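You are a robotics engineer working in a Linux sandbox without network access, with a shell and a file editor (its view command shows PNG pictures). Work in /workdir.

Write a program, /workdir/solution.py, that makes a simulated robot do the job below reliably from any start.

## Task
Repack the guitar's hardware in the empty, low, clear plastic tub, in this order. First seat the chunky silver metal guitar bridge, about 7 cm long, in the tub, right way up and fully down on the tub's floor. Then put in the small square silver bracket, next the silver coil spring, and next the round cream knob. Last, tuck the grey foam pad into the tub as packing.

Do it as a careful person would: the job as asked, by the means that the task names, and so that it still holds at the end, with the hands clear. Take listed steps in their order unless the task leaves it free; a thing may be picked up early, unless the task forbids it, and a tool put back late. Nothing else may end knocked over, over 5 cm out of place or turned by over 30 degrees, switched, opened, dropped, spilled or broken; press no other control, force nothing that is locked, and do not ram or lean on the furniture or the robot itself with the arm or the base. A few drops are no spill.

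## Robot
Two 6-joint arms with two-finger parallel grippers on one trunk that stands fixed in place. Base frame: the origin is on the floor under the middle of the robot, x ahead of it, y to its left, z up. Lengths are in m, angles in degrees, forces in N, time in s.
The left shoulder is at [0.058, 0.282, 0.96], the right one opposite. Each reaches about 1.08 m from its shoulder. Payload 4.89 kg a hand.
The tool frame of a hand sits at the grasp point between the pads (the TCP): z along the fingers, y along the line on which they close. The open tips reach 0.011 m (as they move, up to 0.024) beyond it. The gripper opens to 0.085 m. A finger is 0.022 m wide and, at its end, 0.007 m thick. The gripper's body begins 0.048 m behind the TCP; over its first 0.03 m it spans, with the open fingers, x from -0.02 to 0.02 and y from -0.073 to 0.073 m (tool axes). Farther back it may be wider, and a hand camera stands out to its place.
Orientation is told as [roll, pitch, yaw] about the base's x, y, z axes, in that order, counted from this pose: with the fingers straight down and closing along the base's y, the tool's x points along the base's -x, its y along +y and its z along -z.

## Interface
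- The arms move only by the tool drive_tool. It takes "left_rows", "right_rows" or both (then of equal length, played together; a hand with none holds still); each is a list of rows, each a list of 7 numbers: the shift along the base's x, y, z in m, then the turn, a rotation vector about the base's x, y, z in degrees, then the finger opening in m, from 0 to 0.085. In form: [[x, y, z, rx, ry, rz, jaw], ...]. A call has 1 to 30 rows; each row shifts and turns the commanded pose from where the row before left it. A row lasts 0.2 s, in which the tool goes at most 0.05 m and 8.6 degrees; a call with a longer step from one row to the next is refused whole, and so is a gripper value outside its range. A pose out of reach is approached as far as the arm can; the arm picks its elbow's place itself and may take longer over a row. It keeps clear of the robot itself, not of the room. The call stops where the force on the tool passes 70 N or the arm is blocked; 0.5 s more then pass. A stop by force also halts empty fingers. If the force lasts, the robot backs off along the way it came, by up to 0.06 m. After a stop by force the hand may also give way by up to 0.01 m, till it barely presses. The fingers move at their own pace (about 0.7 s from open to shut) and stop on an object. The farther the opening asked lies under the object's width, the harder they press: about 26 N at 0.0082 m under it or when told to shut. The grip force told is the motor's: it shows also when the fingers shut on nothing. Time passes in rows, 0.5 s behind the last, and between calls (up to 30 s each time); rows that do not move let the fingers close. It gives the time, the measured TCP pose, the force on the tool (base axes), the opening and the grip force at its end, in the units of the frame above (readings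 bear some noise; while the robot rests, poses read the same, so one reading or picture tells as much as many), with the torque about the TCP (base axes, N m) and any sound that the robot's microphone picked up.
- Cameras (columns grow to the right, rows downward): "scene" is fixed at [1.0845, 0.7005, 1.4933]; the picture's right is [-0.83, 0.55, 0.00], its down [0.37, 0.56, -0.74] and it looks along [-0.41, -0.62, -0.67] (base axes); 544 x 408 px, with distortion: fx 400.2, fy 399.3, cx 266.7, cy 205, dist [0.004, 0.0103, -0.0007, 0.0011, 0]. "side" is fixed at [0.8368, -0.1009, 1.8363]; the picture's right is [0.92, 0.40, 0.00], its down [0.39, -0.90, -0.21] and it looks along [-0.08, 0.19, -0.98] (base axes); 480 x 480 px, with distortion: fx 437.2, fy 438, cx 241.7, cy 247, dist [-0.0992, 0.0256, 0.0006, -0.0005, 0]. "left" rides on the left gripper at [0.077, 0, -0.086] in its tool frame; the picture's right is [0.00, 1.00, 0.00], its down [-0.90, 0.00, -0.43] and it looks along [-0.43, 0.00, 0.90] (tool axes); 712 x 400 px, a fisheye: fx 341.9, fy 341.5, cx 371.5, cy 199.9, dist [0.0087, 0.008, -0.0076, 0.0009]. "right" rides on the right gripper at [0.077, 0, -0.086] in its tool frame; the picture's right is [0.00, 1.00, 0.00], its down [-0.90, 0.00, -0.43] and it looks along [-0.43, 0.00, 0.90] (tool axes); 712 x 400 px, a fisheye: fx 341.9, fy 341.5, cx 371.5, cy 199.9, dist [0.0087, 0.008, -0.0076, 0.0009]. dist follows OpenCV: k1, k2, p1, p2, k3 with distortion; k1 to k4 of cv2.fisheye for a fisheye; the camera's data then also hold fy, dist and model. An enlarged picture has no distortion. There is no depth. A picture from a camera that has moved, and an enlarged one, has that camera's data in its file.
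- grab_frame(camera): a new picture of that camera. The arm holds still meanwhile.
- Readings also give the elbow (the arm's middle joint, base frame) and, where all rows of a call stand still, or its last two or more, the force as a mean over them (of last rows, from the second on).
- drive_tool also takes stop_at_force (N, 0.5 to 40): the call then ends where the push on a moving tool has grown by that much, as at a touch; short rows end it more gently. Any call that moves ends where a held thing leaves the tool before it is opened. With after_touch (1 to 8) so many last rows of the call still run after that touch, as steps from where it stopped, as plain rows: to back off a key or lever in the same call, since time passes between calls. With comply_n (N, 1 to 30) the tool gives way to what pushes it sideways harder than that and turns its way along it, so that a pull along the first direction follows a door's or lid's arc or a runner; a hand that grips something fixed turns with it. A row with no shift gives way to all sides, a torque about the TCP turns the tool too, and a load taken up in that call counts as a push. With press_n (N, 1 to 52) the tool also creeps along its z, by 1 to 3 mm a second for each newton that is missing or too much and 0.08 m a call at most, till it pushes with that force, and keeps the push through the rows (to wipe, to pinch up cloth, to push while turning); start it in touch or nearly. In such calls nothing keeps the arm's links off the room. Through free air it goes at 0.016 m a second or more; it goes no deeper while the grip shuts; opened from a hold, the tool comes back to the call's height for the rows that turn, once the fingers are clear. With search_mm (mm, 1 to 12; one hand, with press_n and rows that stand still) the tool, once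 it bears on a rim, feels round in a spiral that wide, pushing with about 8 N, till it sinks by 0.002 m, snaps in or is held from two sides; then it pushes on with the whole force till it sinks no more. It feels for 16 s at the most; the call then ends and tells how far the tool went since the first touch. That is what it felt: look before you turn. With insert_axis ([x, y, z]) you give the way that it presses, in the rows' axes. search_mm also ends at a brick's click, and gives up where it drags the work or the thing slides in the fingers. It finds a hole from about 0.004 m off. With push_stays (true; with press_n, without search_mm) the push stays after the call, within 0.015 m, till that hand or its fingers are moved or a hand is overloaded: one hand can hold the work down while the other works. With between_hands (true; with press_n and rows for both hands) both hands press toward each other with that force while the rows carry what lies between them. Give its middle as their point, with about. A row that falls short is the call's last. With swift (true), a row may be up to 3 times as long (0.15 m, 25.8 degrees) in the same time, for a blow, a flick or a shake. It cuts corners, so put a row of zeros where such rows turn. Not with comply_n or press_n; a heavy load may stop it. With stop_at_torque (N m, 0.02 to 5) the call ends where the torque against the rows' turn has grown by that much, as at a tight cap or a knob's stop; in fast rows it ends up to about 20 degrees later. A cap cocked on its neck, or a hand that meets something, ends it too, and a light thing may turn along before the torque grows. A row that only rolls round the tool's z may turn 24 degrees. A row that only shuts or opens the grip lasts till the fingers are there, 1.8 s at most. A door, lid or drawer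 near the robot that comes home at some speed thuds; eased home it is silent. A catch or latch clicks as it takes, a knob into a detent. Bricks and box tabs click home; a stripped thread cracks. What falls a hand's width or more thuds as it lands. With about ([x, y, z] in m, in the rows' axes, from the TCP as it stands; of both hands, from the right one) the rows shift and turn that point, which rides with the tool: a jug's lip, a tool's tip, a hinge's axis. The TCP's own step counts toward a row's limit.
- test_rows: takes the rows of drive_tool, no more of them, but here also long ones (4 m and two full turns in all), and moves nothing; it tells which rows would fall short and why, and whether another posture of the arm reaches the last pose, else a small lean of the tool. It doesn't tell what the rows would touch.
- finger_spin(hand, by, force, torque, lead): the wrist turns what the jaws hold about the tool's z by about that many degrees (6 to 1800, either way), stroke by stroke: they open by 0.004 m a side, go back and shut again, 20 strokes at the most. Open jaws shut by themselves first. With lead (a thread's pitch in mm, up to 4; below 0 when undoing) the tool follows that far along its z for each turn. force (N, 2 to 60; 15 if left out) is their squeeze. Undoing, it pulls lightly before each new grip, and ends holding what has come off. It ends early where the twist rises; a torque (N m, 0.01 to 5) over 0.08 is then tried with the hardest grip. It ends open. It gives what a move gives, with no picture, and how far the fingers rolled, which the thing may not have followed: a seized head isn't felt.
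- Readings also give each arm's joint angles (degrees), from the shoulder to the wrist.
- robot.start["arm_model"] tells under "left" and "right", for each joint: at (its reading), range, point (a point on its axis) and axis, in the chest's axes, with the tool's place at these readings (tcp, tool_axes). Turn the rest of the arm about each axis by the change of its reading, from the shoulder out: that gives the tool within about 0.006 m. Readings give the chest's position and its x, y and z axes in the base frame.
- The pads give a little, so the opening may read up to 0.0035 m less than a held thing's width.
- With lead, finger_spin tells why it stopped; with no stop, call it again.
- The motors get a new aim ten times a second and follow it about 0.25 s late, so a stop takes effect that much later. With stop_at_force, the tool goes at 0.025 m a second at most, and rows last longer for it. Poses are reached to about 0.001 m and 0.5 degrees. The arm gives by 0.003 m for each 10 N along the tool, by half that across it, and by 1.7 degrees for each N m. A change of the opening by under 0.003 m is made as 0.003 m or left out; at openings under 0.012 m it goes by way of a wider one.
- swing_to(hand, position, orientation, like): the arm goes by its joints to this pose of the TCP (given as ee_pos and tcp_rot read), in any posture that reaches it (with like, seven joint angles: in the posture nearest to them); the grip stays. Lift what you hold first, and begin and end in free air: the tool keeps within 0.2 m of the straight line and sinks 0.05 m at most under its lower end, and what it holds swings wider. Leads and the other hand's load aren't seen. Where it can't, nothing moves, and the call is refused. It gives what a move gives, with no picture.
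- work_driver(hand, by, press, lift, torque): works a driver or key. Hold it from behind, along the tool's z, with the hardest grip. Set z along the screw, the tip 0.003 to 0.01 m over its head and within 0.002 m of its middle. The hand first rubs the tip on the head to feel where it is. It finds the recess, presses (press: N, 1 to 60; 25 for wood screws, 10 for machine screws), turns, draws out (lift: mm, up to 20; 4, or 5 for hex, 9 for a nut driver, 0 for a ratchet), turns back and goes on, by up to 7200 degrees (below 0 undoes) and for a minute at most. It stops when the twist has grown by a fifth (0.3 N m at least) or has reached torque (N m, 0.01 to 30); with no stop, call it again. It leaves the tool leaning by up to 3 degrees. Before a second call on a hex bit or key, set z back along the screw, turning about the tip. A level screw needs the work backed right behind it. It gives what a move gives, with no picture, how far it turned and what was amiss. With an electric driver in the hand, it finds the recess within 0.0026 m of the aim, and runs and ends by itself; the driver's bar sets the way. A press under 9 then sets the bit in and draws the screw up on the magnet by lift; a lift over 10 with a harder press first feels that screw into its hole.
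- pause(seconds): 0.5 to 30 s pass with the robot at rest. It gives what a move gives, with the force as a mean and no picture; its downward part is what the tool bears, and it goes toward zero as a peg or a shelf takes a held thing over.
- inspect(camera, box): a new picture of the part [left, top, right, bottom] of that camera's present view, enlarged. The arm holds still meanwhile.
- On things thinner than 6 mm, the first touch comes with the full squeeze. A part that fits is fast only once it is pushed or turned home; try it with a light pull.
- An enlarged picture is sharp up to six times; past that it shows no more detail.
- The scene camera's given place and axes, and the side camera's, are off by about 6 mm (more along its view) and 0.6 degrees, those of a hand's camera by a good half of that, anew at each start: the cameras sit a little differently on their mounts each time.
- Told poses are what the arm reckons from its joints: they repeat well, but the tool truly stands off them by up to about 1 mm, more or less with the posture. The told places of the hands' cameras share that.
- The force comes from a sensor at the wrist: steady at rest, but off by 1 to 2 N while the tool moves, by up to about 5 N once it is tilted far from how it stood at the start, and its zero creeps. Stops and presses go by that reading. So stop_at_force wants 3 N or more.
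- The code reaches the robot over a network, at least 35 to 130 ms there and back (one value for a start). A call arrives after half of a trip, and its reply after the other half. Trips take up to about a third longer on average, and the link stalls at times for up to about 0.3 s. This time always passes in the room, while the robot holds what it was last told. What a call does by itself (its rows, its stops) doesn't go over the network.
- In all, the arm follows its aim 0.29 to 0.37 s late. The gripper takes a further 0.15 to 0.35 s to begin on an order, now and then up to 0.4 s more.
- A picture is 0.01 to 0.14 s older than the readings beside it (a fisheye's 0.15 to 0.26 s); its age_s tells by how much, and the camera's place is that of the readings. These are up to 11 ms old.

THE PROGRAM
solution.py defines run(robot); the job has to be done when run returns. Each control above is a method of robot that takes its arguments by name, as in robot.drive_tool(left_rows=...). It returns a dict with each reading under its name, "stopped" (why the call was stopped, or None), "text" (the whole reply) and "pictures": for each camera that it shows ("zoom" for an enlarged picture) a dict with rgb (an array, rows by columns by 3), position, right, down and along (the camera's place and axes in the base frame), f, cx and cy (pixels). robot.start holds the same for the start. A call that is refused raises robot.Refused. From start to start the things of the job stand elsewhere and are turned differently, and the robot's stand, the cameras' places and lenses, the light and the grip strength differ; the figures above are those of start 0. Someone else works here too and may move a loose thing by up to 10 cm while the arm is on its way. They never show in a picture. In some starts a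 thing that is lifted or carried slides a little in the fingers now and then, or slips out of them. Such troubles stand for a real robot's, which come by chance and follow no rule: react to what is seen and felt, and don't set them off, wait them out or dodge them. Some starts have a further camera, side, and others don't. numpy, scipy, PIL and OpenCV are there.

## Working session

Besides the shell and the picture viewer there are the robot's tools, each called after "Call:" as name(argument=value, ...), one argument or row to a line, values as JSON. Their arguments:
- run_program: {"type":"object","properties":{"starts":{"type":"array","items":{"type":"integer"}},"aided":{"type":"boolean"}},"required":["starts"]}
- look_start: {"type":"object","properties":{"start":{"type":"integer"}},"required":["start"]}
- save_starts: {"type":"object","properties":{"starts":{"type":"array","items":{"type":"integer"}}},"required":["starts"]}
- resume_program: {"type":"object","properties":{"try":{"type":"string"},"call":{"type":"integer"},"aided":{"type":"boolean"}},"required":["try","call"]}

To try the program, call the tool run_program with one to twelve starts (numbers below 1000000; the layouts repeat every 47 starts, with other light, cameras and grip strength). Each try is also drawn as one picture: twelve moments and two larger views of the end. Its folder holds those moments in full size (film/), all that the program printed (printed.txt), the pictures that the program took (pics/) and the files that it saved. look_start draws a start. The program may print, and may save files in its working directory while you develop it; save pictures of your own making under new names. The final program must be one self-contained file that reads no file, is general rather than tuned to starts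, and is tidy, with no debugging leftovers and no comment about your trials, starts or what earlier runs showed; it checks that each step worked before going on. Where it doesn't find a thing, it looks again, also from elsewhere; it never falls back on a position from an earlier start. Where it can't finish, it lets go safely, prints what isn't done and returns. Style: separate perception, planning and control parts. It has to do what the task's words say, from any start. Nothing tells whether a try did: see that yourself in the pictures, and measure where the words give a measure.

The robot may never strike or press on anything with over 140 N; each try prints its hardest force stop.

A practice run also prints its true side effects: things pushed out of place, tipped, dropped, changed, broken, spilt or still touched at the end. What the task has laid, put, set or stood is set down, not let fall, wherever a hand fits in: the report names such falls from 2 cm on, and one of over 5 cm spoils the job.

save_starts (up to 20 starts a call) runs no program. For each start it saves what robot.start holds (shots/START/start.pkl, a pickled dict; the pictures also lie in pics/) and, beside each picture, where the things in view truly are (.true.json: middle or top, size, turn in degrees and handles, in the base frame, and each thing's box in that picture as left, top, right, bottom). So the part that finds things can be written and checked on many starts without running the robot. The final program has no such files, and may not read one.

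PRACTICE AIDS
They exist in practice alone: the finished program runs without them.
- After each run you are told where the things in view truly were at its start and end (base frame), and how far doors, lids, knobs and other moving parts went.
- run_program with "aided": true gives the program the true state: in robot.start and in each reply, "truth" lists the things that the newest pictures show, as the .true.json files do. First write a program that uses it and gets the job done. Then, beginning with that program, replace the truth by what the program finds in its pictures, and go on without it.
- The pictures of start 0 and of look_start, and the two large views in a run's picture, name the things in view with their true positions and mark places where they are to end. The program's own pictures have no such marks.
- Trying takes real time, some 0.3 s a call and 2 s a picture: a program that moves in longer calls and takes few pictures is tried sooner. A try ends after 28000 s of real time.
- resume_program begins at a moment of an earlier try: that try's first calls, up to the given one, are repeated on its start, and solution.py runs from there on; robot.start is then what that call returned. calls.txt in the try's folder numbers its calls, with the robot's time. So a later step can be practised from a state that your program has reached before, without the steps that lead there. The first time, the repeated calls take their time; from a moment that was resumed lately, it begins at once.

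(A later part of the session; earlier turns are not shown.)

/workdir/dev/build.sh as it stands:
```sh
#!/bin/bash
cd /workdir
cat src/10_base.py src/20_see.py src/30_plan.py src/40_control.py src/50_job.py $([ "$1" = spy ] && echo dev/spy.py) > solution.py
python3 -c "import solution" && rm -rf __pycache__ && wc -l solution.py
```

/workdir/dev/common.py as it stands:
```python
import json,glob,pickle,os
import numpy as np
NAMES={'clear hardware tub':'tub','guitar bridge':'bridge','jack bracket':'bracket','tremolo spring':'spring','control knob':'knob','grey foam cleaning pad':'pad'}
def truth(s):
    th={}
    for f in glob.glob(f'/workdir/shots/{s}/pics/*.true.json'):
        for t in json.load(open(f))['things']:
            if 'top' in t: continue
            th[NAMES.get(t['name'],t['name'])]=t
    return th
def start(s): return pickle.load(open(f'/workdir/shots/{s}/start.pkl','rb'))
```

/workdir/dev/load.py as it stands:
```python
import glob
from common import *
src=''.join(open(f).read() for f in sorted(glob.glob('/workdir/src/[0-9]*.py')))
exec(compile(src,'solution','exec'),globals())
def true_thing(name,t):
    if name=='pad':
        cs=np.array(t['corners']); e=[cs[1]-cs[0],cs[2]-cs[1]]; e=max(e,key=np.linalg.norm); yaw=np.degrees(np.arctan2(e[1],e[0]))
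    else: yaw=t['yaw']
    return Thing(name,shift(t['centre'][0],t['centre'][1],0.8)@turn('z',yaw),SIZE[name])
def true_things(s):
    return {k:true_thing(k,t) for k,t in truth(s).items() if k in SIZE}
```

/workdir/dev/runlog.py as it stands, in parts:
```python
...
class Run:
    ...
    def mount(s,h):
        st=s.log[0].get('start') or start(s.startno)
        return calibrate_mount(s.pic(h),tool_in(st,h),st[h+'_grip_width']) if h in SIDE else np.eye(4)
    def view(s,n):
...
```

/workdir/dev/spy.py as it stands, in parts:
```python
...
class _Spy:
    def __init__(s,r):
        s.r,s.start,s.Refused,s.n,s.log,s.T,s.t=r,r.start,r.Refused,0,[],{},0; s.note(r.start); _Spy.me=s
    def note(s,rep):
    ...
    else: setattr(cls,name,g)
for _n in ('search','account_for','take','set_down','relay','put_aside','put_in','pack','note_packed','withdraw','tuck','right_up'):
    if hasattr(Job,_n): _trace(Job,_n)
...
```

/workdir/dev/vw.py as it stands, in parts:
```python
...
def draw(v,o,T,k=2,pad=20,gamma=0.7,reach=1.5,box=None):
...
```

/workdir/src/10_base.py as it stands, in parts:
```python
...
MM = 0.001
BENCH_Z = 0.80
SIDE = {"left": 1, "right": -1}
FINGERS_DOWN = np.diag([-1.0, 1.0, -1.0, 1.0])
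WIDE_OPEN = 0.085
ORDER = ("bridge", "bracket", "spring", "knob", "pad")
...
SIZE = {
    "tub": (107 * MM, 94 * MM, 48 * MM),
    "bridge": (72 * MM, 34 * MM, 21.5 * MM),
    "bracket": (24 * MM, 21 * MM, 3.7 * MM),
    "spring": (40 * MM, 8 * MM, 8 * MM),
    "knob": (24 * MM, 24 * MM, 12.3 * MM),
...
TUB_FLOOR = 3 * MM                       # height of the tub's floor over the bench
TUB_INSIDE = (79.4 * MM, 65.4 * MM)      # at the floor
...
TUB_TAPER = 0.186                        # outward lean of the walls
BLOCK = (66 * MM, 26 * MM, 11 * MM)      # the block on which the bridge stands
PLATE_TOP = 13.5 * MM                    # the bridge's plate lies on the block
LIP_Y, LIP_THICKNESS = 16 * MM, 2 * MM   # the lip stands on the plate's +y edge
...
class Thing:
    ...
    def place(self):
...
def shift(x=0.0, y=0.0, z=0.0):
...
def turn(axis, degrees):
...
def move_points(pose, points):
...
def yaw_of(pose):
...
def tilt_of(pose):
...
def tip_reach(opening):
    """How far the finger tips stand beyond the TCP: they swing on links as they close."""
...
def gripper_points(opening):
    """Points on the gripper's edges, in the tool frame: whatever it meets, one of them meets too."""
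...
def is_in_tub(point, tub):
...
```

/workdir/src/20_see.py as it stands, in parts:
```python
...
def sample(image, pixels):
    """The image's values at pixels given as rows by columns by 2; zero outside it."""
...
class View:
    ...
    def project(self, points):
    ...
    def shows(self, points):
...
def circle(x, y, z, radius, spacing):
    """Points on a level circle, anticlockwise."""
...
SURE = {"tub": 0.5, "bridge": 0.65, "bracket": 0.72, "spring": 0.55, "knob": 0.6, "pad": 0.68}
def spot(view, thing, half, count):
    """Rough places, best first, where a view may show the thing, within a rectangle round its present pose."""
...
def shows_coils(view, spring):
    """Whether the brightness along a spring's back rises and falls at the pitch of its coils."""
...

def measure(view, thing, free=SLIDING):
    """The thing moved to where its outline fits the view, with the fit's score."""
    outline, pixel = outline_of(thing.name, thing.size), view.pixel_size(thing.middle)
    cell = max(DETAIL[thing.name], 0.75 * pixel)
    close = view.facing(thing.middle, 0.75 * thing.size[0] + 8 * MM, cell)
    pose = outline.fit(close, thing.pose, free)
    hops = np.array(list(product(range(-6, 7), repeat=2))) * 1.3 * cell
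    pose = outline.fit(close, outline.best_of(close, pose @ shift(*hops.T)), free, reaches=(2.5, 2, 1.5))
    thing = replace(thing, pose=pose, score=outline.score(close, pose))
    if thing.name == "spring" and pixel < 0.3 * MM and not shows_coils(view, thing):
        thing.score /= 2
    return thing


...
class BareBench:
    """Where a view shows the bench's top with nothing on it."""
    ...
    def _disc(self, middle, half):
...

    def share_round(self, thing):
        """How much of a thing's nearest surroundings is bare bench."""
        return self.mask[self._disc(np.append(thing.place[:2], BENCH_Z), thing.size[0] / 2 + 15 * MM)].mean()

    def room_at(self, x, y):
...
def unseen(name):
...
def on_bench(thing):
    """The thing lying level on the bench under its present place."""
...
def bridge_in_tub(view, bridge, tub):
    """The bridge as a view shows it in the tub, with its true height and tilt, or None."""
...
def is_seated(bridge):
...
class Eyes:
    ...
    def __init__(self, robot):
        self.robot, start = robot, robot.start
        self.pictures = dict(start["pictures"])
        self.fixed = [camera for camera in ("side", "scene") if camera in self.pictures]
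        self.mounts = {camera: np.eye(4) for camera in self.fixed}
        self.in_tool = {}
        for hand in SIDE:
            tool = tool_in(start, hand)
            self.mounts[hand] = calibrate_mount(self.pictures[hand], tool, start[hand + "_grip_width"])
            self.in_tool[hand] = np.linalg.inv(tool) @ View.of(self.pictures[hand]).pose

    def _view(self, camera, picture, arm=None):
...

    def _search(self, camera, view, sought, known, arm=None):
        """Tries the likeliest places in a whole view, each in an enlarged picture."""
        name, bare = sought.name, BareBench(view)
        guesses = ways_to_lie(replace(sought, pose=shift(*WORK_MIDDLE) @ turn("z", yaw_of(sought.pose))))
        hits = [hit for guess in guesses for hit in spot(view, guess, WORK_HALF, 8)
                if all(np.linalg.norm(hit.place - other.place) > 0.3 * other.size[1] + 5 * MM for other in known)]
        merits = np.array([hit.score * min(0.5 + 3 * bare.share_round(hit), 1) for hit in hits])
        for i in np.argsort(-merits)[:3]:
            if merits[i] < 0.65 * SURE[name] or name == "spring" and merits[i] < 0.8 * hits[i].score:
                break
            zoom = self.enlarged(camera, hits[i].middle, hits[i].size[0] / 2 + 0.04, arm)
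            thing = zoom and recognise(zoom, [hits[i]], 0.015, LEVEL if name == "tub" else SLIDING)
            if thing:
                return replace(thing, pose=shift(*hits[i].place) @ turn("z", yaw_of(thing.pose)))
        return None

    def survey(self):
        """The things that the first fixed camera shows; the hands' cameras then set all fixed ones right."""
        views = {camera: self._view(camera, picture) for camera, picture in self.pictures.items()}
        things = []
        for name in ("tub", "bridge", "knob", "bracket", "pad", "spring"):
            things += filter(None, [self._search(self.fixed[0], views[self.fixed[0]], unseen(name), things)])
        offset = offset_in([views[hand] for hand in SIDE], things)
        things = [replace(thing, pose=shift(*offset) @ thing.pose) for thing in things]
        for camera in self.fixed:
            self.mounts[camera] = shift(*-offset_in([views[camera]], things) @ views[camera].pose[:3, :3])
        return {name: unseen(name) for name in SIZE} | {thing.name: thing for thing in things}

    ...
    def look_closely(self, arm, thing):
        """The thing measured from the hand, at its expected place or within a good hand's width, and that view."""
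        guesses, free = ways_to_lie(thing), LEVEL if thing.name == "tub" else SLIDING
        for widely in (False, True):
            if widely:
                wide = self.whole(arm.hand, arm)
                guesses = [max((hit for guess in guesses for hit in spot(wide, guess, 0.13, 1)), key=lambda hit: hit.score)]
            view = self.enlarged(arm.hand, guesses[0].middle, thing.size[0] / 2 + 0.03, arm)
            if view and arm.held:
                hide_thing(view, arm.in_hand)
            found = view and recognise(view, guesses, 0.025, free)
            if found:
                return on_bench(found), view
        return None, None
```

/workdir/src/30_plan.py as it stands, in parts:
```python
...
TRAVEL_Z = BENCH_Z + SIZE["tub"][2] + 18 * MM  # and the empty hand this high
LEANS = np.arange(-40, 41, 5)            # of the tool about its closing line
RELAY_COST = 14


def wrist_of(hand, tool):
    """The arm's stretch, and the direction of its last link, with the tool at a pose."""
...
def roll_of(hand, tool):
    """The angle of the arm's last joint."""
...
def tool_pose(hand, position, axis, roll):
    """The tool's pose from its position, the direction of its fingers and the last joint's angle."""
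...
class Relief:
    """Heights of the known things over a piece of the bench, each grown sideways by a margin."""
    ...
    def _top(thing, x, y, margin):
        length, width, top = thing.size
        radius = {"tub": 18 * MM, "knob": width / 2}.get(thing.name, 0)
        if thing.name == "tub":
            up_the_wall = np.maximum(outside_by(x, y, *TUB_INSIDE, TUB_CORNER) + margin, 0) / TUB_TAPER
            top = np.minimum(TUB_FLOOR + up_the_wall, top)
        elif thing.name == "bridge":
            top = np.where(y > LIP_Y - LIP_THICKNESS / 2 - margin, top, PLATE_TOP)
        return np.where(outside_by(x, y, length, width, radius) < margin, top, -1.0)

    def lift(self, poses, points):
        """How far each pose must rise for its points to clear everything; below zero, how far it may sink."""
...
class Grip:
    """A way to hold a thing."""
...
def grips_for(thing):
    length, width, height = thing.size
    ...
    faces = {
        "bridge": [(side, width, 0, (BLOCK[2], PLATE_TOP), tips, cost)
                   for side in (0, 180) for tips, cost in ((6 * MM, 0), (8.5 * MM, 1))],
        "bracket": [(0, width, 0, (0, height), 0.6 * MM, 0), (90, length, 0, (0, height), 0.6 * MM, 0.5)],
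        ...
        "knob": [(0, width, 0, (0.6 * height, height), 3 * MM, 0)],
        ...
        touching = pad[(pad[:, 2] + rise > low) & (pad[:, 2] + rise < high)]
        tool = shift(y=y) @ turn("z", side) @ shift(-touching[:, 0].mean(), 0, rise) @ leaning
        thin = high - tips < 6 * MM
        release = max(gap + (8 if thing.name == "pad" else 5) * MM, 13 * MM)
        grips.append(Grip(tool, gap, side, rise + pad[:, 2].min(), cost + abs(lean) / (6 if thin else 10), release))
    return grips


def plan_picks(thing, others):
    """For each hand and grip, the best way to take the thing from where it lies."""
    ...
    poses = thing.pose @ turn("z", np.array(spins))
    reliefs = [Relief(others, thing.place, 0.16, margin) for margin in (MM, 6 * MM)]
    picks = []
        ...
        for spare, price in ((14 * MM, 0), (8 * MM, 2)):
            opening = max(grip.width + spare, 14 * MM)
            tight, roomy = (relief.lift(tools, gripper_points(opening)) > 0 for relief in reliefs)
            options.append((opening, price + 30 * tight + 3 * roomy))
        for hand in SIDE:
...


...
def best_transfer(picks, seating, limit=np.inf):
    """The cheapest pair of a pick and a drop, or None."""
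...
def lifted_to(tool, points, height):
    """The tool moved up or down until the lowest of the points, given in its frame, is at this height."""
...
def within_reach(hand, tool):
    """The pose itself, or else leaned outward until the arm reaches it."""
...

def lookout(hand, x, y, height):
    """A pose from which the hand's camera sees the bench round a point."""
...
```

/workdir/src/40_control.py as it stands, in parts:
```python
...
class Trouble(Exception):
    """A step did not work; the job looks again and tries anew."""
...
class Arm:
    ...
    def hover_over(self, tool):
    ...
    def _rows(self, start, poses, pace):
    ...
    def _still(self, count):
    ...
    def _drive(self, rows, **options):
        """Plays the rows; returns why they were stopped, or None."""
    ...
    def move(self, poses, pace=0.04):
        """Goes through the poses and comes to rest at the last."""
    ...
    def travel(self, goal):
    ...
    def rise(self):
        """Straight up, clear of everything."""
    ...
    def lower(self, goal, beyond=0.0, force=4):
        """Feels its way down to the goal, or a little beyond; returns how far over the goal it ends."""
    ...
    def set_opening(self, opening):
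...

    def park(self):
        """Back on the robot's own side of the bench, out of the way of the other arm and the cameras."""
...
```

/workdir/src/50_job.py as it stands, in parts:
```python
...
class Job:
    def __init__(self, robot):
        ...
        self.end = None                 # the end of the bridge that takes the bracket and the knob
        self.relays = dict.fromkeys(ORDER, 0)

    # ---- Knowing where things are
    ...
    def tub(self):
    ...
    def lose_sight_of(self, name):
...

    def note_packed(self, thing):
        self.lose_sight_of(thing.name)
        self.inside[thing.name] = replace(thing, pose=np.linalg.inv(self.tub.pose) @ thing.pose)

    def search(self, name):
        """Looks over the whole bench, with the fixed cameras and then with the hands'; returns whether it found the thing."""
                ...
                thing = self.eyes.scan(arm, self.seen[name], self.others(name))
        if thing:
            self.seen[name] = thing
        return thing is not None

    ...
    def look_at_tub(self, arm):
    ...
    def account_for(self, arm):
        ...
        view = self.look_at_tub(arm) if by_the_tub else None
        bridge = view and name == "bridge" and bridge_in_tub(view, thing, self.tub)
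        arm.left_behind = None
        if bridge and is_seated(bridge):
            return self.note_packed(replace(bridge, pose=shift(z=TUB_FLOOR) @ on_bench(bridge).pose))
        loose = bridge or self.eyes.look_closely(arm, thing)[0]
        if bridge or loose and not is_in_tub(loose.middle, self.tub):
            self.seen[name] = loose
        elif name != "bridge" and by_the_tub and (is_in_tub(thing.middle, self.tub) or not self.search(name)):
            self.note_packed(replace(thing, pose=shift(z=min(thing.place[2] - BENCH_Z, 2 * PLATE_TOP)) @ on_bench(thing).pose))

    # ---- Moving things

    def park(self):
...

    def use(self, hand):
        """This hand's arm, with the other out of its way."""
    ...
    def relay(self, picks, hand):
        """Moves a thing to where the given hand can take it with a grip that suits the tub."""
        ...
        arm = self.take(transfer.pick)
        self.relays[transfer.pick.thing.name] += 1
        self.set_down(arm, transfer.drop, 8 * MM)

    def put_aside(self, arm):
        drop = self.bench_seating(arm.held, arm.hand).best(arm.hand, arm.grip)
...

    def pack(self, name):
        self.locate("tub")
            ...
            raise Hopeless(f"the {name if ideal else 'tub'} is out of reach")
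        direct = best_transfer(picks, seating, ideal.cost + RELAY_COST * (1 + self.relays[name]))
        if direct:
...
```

```bash
cd /workdir && python3 - <<'EOF'
import re
def sub(f,a,b):
    s=open(f).read(); assert s.count(a)==1,(f,a,s.count(a)); open(f,'w').write(s.replace(a,b))
P='src/30_plan.py'
sub(P,"LEANS = np.arange(-40, 41, 5)            # of the tool about its closing line","LEANS = np.arange(-45, 46, 5)            # of the tool about its closing line")
sub(P,'''        "bridge": [(side, width, 0, (BLOCK[2], PLATE_TOP), tips, cost)
                   for side in (0, 180) for tips, cost in ((6 * MM, 0), (8.5 * MM, 1))],''','''        "bridge": [(side, width, 0, (BLOCK[2], PLATE_TOP), tips, cost) for side in (0, 180) for tips, cost in ((6 * MM, 0), (8.5 * MM, 1))]
        + [(side, length, 0, (BLOCK[2], PLATE_TOP), 5 * MM, 4) for side in (90, 270)]
        + [(side, LIP_THICKNESS, LIP_Y, (PLATE_TOP, height), PLATE_TOP + 0.6 * MM, 12) for side in (0, 180)],''')
sub(P,'''    if thing.name == "bridge":
        faces += [(side, LIP_THICKNESS, LIP_Y, (PLATE_TOP, height), PLATE_TOP + 0.6 * MM, 12) for side in (0, 180)]
''','')
sub(P,'''        tool = shift(y=y) @ turn("z", side) @ shift(-touching[:, 0].mean(), 0, rise) @ leaning
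        thin = high - tips < 6 * MM
        release = max(gap + (8 if thing.name == "pad" else 5) * MM, 13 * MM)
        grips.append(Grip(tool, gap, side, rise + pad[:, 2].min(), cost + abs(lean) / (6 if thin else 10), release))
''','''        cost += abs(lean) / (6 if high - tips < 6 * MM else 10) + max(abs(lean) - 40, 0) / 2
        release = max(gap + (8 if thing.name == "pad" else 5) * MM, 13 * MM)
        near_end = 0.3 * length * np.sign(leaning[0, 2])  # a grip there reaches farther
        for x, extra in [(0, 0)] + [(near_end, 8)] * int(abs(lean) >= 35 and side % 180 == 0 and length > 30 * MM):
            tool = shift(y=y) @ turn("z", side) @ shift(-x - touching[:, 0].mean(), 0, rise) @ leaning
            grips.append(Grip(tool, gap, side, rise + pad[:, 2].min(), cost + extra, release))
''')
sub(P,"for margin in (MM, 6 * MM)]","for margin in (-1.5 * MM, MM, 6 * MM)]")
sub(P,'''            opening = max(grip.width + spare, 14 * MM)
            tight, roomy = (relief.lift(tools, gripper_points(opening)) > 0 for relief in reliefs)
            options.append((opening, price + 30 * tight + 3 * roomy))''','''            opening = np.clip(grip.width + spare, 14 * MM, WIDE_OPEN)
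            hits, grazes, nears = (relief.lift(tools, gripper_points(opening)) > 0 for relief in reliefs)
            options.append((opening, np.where(hits, np.inf, price + 20 * grazes + 3 * nears)))''')
EOF
cd dev && cat > r2.py <<'EOF'
from load import *
for s in range(47):
    T=true_things(s); o=''
    for n in ORDER:
        p=plan_picks(T[n],[t for k,t in T.items() if k!=n])
        if not p or min(q.cost for q in p)>7:
            o+=f" {n} {np.round(T[n].place[:2],2)} "
            if p: q=min(p,key=lambda q:q.cost); o+=f"c{q.cost:.0f} {q.hand} w{q.grip.width*1e3:.0f} lean{180-tilt_of(q.tool):.0f} str{wrist_of(q.hand,q.tool)[0]:.3f}"
            else: o+='NONE'
    if o: print(s,o)
EOF
python3 r2.py
```

```text
2  bridge [ 1.03 -0.05] c12 right w72 lean45 str0.801 spring [0.96 0.25] c9 left w40 lean15 str0.759
3  spring [ 0.95 -0.01] c7 right w40 lean25 str0.784
7  spring [ 1.   -0.11] NONE
21  spring [ 1. -0.] c9 right w40 lean35 str0.797
29  spring [1.04 0.04] c14 left w40 lean45 str0.801
34  pad [1.03 0.15] c9 left w60 lean30 str0.785
37  spring [ 1.   -0.14] c7 right w40 lean20 str0.794
```

```bash
cd /workdir/dev && cat > r3.py <<'EOF'
from load import *
T=true_things(7)
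for k,t in T.items(): print(k,np.round(t.place,3),round(float(yaw_of(t.pose))))
th=T['spring']
for others in ([T['tub']],[T['knob']],[T['pad']],[T['tub'],T['knob'],T['pad']],[]):
    p=sorted(plan_picks(th,others),key=lambda q:q.cost); print([o.name for o in others],[(q.hand,round(q.grip.width*1e3),round(180-float(tilt_of(q.tool))),round(q.cost)) for q in p[:6]])
EOF
python3 r3.py; python3 -c "
import cv2; im=cv2.imread('/workdir/shots/7/pics/000_side.png'); cv2.imwrite('/workdir/view/a.png',cv2.resize(im,None,fx=1.6,fy=1.6,interpolation=cv2.INTER_CUBIC))"
```

```text
bridge [ 0.846 -0.27   0.8  ] 0
bracket [0.917 0.004 0.8  ] 6
tub [ 0.922 -0.089  0.8  ] 174
spring [ 1.005 -0.112  0.8  ] -82
knob [0.801 0.221 0.8  ] -70
pad [0.824 0.    0.8  ] 172
['tub'] []
['knob'] [('right', 40, 25, 7), ('right', 40, 30, 8), ('right', 40, 35, 9), ('right', 40, 40, 10), ('right', 40, 45, 13)]
['pad'] [('right', 40, 25, 7), ('right', 40, 30, 8), ('right', 40, 35, 9), ('right', 40, 40, 10), ('right', 40, 45, 13)]
['tub', 'knob', 'pad'] []
[] [('right', 40, 25, 7), ('right', 40, 30, 8), ('right', 40, 35, 9), ('right', 40, 40, 10), ('right', 40, 45, 13)]
```

View /workdir/view/a.png

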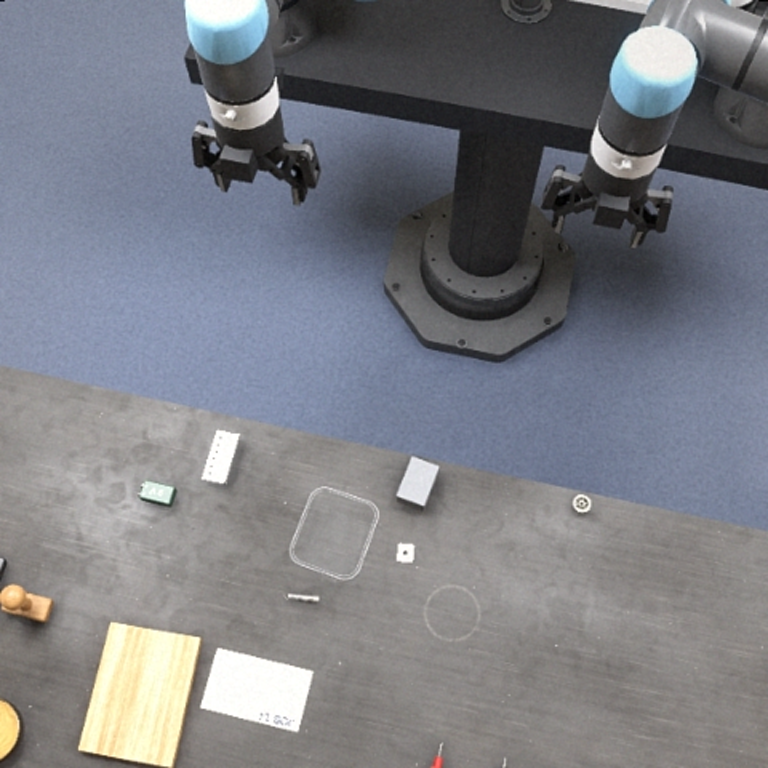

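```bash
cd /workdir && cat > dev/ed.py <<'EOF'
def sub(f,a,b):
    f={'B':'src/10_base.py','S':'src/20_see.py','P':'src/30_plan.py','C':'src/40_control.py','J':'src/50_job.py'}.get(f,f)
    f='/workdir/'+f; s=open(f).read(); assert s.count(a)==1,(f,a,s.count(a)); open(f,'w').write(s.replace(a,b))
EOF
cd dev && python3 - <<'EOF'
from ed import sub
# ---- planning
sub('P',"RELAY_COST = 14\n","RELAY_COST, BLOCKED_COST = 14, 40\nSHOVE = 0.025                            # how far the tub is drawn aside to make room\n")
sub('P',"[Relief(others, thing.place, 0.16, margin) for margin in (-1.5 * MM, MM, 6 * MM)]","[Relief(things, thing.place, 0.16, margin) for things, margin in (([], 0), (others, MM), (others, 6 * MM))]")
sub('P','''            hits, grazes, nears = (relief.lift(tools, gripper_points(opening)) > 0 for relief in reliefs)
            options.append((opening, np.where(hits, np.inf, price + 20 * grazes + 3 * nears)))''','''            on_bench, blocked, tight = (relief.lift(tools, gripper_points(opening)) > 0 for relief in reliefs)
            options.append((opening, np.where(on_bench, np.inf, price + BLOCKED_COST * blocked + 3 * tight)))'''.replace('on_bench','grounded'))
sub('P','''def lookout(''','''def plan_shove(tub, thing):
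    """A hand, and the two poses between which its shut fingers draw the tub away from a thing, by the inside of a wall."""
    frames = tub.pose @ turn("z", np.arange(4) * 90)
    side = np.argmax(frames[:, :3, 0] @ (tub.place - thing.place))
    hand = "left" if tub.place[1] > 0 else "right"
    tool = min((frames[side] @ shift(z=0.034) @ turn("z", half) @ FINGERS_DOWN @ shift(z=-tip_reach(0)) for half in (0, 180)),
               key=lambda tool: abs(roll_of(hand, tool)))
    tool = within_reach(hand, tool)
    points = move_points(np.linalg.inv(frames[side]) @ tool, gripper_points(0))
    x, _, z = points[points[:, 2] < tub.size[2]].T
    play = np.min(TUB_INSIDE[side % 2] / 2 + TUB_TAPER * (z - TUB_FLOOR) - x)
    return hand, tool, within_reach(hand, shift(*frames[side, :3, 0] * (play + SHOVE)) @ tool)


def lookout(''')
# ---- perception
sub('S','''def measure(view''','''def is_bluish(view, pad):
    """Whether the top is a shade bluer than the bench round it, as the grey foam is."""
    top = move_points(pad.pose, circle(0, 0, pad.size[2], 8 * MM, MM))
    ring = move_points(pad.pose, circle(0, 0, 0, 0.7 * pad.size[0] + 12 * MM, 5 * MM))
    colours = [np.log(sample(view.rgb, view.project(points)[None])[0][view.shows(points)] + 10) for points in (top, ring)]
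    return all(map(len, colours)) and np.subtract(*(np.median(c[:, 2] - c[:, 0]) for c in colours)) > -0.01


def measure(view''')
sub('S','''    if thing.name == "spring" and pixel < 0.3 * MM and not shows_coils(view, thing):
''','''    if thing.name == "spring" and pixel < 0.3 * MM and not shows_coils(view, thing) \\
            or thing.name == "pad" and not is_bluish(view, thing):
''')
sub('S','''    def share_round(self, thing):
        """How much of a thing's nearest surroundings is bare bench."""
        return self.mask[self._disc(np.append(thing.place[:2], BENCH_Z), thing.size[0] / 2 + 15 * MM)].mean()
''','''    def share_round(self, thing, radius):
        """How much of the bench is bare within a radius of a thing's place."""
        disc = self._disc(np.append(thing.place[:2], BENCH_Z), radius)
        return self.mask[disc].sum() / max(disc.sum(), 1)

    def clear_away(self, thing):
        self.mask |= self._disc(np.append(thing.place[:2], BENCH_Z), 0.6 * thing.size[0] + thing.size[2] / 2 + 10 * MM)
''')
sub('S','''        self.in_tool = {}
''','''        self.in_tool = {}
        self.free = None   # the part of the bench that was bare at first, or held only the job's things
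        self.misses = []   # things that a close look did not find where they were thought to be
''')
sub('S','''    def _search(self''','''    def _trust(self, thing):
        """Less than one at places that something else takes up, or where the thing has been sought in vain."""
        taken = self.free and thing.name != "tub" and self.free.share_round(thing, 12 * MM) < 0.4
        return 0.8 ** (bool(taken) + any(miss.name == thing.name and np.linalg.norm(miss.place - thing.place) < 0.02 for miss in self.misses))

    def _believes(self, thing):
        return thing and thing.score * max(self._trust(thing), 0.8) > SURE[thing.name]

    def _search(self''')
sub('S',"[hit.score * min(0.5 + 3 * bare.share_round(hit), 1) for hit in hits])","[hit.score * min(0.5 + 3 * bare.share_round(hit, hit.size[0] / 2 + 15 * MM), 1) for hit in hits])")
sub('S',"        for i in np.argsort(-merits)[:3]:\n","        for i in np.argsort(-merits * [self._trust(hit) for hit in hits])[:3]:\n")
sub('S','''merits[i] < 0.8 * hits[i].score:
                break''','''merits[i] < 0.8 * hits[i].score:
                continue''')
sub('S','''            if thing:
                return replace(thing, pose=shift(*hits''','''            if self._believes(thing):
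                return replace(thing, pose=shift(*hits''')
sub('S','''        return {name: unseen(name) for name in SIZE} |''','''        self.free = BareBench(self._view(self.fixed[0], self.pictures[self.fixed[0]]))
        for thing in things:
            self.free.clear_away(thing)
        return {name: unseen(name) for name in SIZE} |''')
sub('S',"key=lambda hit: hit.score)]\n            view = self.enlarged","key=lambda hit: hit.score * self._trust(hit))]\n            view = self.enlarged")
sub('S',"for hit in spot(wide, guess, 0.13, 1))","for hit in spot(wide, guess, 0.13, 4))")
sub('S','''            if found:
                return on_bench(found), view
        return None, None''','''            if self._believes(found):
                return on_bench(found), view
        self.misses.append(thing)
        return None, None''')
# ---- job
sub('J','''        self.relays = dict.fromkeys(ORDER, 0)
''','''        self.moves = dict.fromkeys(SIZE, 0)  # how often each thing has been moved on the bench
''')
sub('J',"        self.relays[transfer.pick.thing.name] += 1","        self.moves[transfer.pick.thing.name] += 1")
sub('J',"(1 + self.relays[name]))","(1 + self.moves[name]))")
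sub('J','''    def put_aside(self, arm):''','''    def make_room(self, thing):
        """Moves the neighbour that is in the fingers' way; returns whether there was one to move."""
        others = self.others(thing.name)
        neighbour = min(others, key=lambda other: np.linalg.norm(other.place - thing.place) - other.size[0] / 2 - other.size[2] / 2)
        if self.moves[neighbour.name] or is_in_tub(thing.middle, self.tub):
            return False
        if neighbour.name != "tub":
            picks = plan_picks(neighbour, self.others(neighbour.name))
            if picks:
                self.relay(picks, picks[0].hand)
            return bool(picks)
        hand, start, _ = plan_shove(self.tub, thing)
        arm = self.use(hand)
        arm.set_opening(WIDE_OPEN)
        arm.travel(arm.hover_over(start))
        self.look_at_tub(arm)
        if plan_shove(self.tub, thing)[0] == hand:
            self.moves["tub"] += 1
            arm.draw(*plan_shove(self.tub, thing)[1:])
            self.look_at_tub(arm)
        return True

    def put_aside(self, arm):''')
sub('J','''        direct = best_transfer(''','''        if min(pick.cost for pick in picks) > BLOCKED_COST and self.make_room(thing):
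            return
        direct = best_transfer(''')
sub('C','''    def park(self):''','''    def draw(self, start, end):
        """Hooks the shut fingers in at one pose and draws them to another."""
        self.set_opening(0)
        self.travel(self.hover_over(start))
        if self.lower(start) > 3 * MM:
            raise Trouble("the fingers met something on their way down")
        self._drive(self._rows(self.pose, [end], 5 * MM) + self._still(1), stop_at_force=10)
        self.move([start])
        self.rise()
        self.set_opening(WIDE_OPEN)

    def park(self):''')
EOF
sed -i "s/'withdraw','tuck','right_up'/'withdraw','tuck','make_room'/" spy.py; sed -i "s/s.note(r.start); _Spy.me=s/s.note(r.start); _Spy.me=s; s.log.append(dict(n=0,name='start',kw={},rep={k:v for k,v in r.start.items() if k!='pictures'}))/" spy.py; sed -i "s/st=s.log\[0\].get('start') or start(s.startno)/st=s.log[0]['rep'] if s.log[0]['n']==0 else start(s.startno)/" runlog.py; grep -n "def set_down" -A9 ../src/50_job.py
```

```text
132:    def set_down(self, arm, drop, tolerance):
133-        """Lowers what is held and lets go, unless it is stopped too high; returns whether it has let go."""
134-        arm.travel(arm.hover_over(drop.tool))
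135-        heavy = arm.held.name == "bridge"
136-        if arm.lower(drop.tool, beyond=2.5 * MM if drop.fall < MM else 0, force=8 if heavy else 4) < tolerance:
137-            return arm.let_go(drop.rest)
138-        arm.rise()
139-        return False
140-
141-    def bench_seating(self, thing, hand):
```

```bash
cd /workdir/dev && grep -A12 'take(Pick(left pad' ../runs/010_start0/trace.txt | cut -c1-170 | grep -E 'j2[0-9]|j1' ; python3 - <<'EOF'
from ed import sub
s=open('/workdir/src/50_job.py').read()
a=s.index('        bridge = view and name == "bridge"'); b=s.index('    # ---- Moving things')
s=s[:a]+'''        bridge = view and name == "bridge" and bridge_in_tub(view, thing, self.tub)
        loose = bridge or self.eyes.look_closely(arm, thing)[0]
        if bridge and is_seated(bridge):
            self.note_packed(bridge, TUB_FLOOR)
        elif bridge or loose and not is_in_tub(loose.middle, self.tub):
            self.seen[name] = loose
        elif by_the_tub and name != "bridge":
            if self.tuck(arm, thing) if name == "pad" else is_in_tub(thing.middle, self.tub) or not self.search(name):
                self.note_packed(thing, min(thing.place[2] - BENCH_Z, TUB_FLOOR + PLATE_TOP))
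        arm.left_behind = None

'''+s[b:]
open('/workdir/src/50_job.py','w').write(s)
sub('J','''    def note_packed(self, thing):
        self.lose_sight_of(thing.name)
        self.inside[thing.name] = replace(thing, pose=np.linalg.inv(self.tub.pose) @ thing.pose)''','''    def note_packed(self, thing, height):
        self.lose_sight_of(thing.name)
        self.inside[thing.name] = replace(thing, pose=np.linalg.inv(self.tub.pose) @ shift(z=height) @ on_bench(thing).pose)''')
sub('J','''    def pack(self, name):''','''    def tuck(self, arm, pad):
        """Presses the pad down with the shut fingers; returns whether they feel it in the tub."""
        arm.set_opening(0)
        goal = plan_tuck(arm.hand, arm.pose, self.tub, pad)
        arm.travel(shift(z=0.03) @ arm.hover_over(goal))
        felt = arm.lower(goal, force=5)
        if felt > 0.025:
            felt = arm.lower(goal, force=12)
        arm.rise()
        arm.set_opening(WIDE_OPEN)
        if felt > 0.025:
            raise Trouble("the pad stands high over the rim")
        return felt > 2 * MM

    def pack(self, name):''')
sub('P','''def lookout(''','''def plan_tuck(hand, tool, tub, pad):
    """The tool with its shut fingers in the tub, deeper than the pad's top and over everything else."""
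    offset = (pad.place - tub.place)[:2]
    x, y = tub.place[:2] + offset * min(1, 8 * MM / max(np.linalg.norm(offset), MM))
    tool = within_reach(hand, tool_pose(hand, (x, y, BENCH_Z + 0.06), np.array([0, 0, -1.0]), roll_of(hand, tool)))
    tips = move_points(tool, [0, 0, tip_reach(0)])
    return within_reach(hand, lifted_to(shift(x - tips[0], y - tips[1]) @ tool, gripper_points(0), BENCH_Z + 0.034))


def lookout(''')
EOF
./build.sh spy; cat > r4.py <<'EOF'
from load import *
for s in range(47):
    T=true_things(s); tub=T['tub']; o=''
    for hand in SIDE:
        g=plan_tuck(hand,lookout(hand,*tub.place[:2],.09),tub,T['pad']); tip=move_points(g,[0,0,tip_reach(0)])
        o+=f" {hand} lean{180-tilt_of(g):.0f} st{wrist_of(hand,g)[0]:.3f} off{np.linalg.norm((tip-tub.place)[:2])*1e3:.0f} lift{Relief([tub],tub.place,.2,.001).lift(g[None],gripper_points(0))[0]*1e3:.0f}"
    h,a,b=plan_shove(tub,T['spring']); o+=f" shove {h} lean{180-tilt_of(a):.0f} {np.round((b-a)[:3,3]*1e3)} lift{Relief([tub],tub.place,.2,.001).lift(a[None],gripper_points(0))[0]*1e3:.0f}"
    if s%4==3 or s==34: print(s,o)
EOF
python3 r4.py; python3 r2.py
```

```text
      #88 t186 l 3r d[0 0 0] j23 -> [939.  405.8 834.9] w24.8 g4.8 f[0.0, -0.1, 2.5]  
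      #89 t189 l 8r d[ 0  0 56] j23 -> [939.2 405.9 889.8] w24.8 g4.0 f[-0.2, -0.2, -0.3]  
      #90 t194 l 21r d[-103 -453    1] j23 -> [836.6 -47.  890.8] w24.4 g3.7 f[-0.4, 0.2, 0.0]  
1468 solution.py
3  left lean36 st0.797 off8 lift-18 right lean0 st0.769 off8 lift-31 shove right lean0 [-51. -31.   0.] lift-31
7  left lean21 st0.798 off8 lift-26 right lean3 st0.805 off8 lift-31 shove right lean3 [-60.   6.   0.] lift-30
11  left lean39 st0.797 off8 lift-19 right lean5 st0.805 off8 lift-31 shove right lean5 [ 42. -41.   0.] lift-30
15  left lean21 st0.799 off8 lift-26 right lean0 st0.677 off8 lift-31 shove right lean0 [-58.  14.   0.] lift-31
19  left lean13 st0.803 off8 lift-29 right lean2 st0.806 off8 lift-31 shove right lean2 [58. -7.  0.] lift-31
23  left lean0 st0.703 off8 lift-31 right lean0 st0.685 off8 lift-31 shove right lean0 [ 41. -43.   0.] lift-31
27  left lean7 st0.808 off8 lift-31 right lean9 st0.802 off8 lift-31 shove right lean7 [ 30. -43.   0.] lift-30
31  left lean36 st0.796 off8 lift-20 right lean7 st0.805 off8 lift-31 shove right lean7 [-14. -59.   0.] lift-30
34  left lean49 st0.805 off8 lift-13 right lean30 st0.798 off8 lift-31 shove right lean28 [-7. 57.  0.] lift-16
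35  left lean41 st0.795 off8 lift-16 right lean10 st0.806 off8 lift-31 shove right lean10 [ 38. -44.   0.] lift-29
39  left lean71 st0.860 off4 lift2 right lean0 st0.770 off8 lift-31 shove right lean0 [-40. -44.   0.] lift-31
43  left lean71 st0.845 off5 lift2 right lean12 st0.806 off8 lift-31 shove right lean12 [-21. -51.   0.] lift-29
2  bridge [ 1.03 -0.05] c12 right w72 lean45 str0.801 spring [0.96 0.25] c9 left w40 lean15 str0.759
3  spring [ 0.95 -0.01] c7 right w40 lean25 str0.784
7  spring [ 1.   -0.11] c50 right w40 lean25 str0.791
21  spring [ 1. -0.] c9 right w40 lean35 str0.797
29  spring [1.04 0.04] c14 left w40 lean45 str0.801
34  pad [1.03 0.15] c9 left w60 lean30 str0.785
37  spring [ 1.   -0.14] c7 right w40 lean20 str0.794
```

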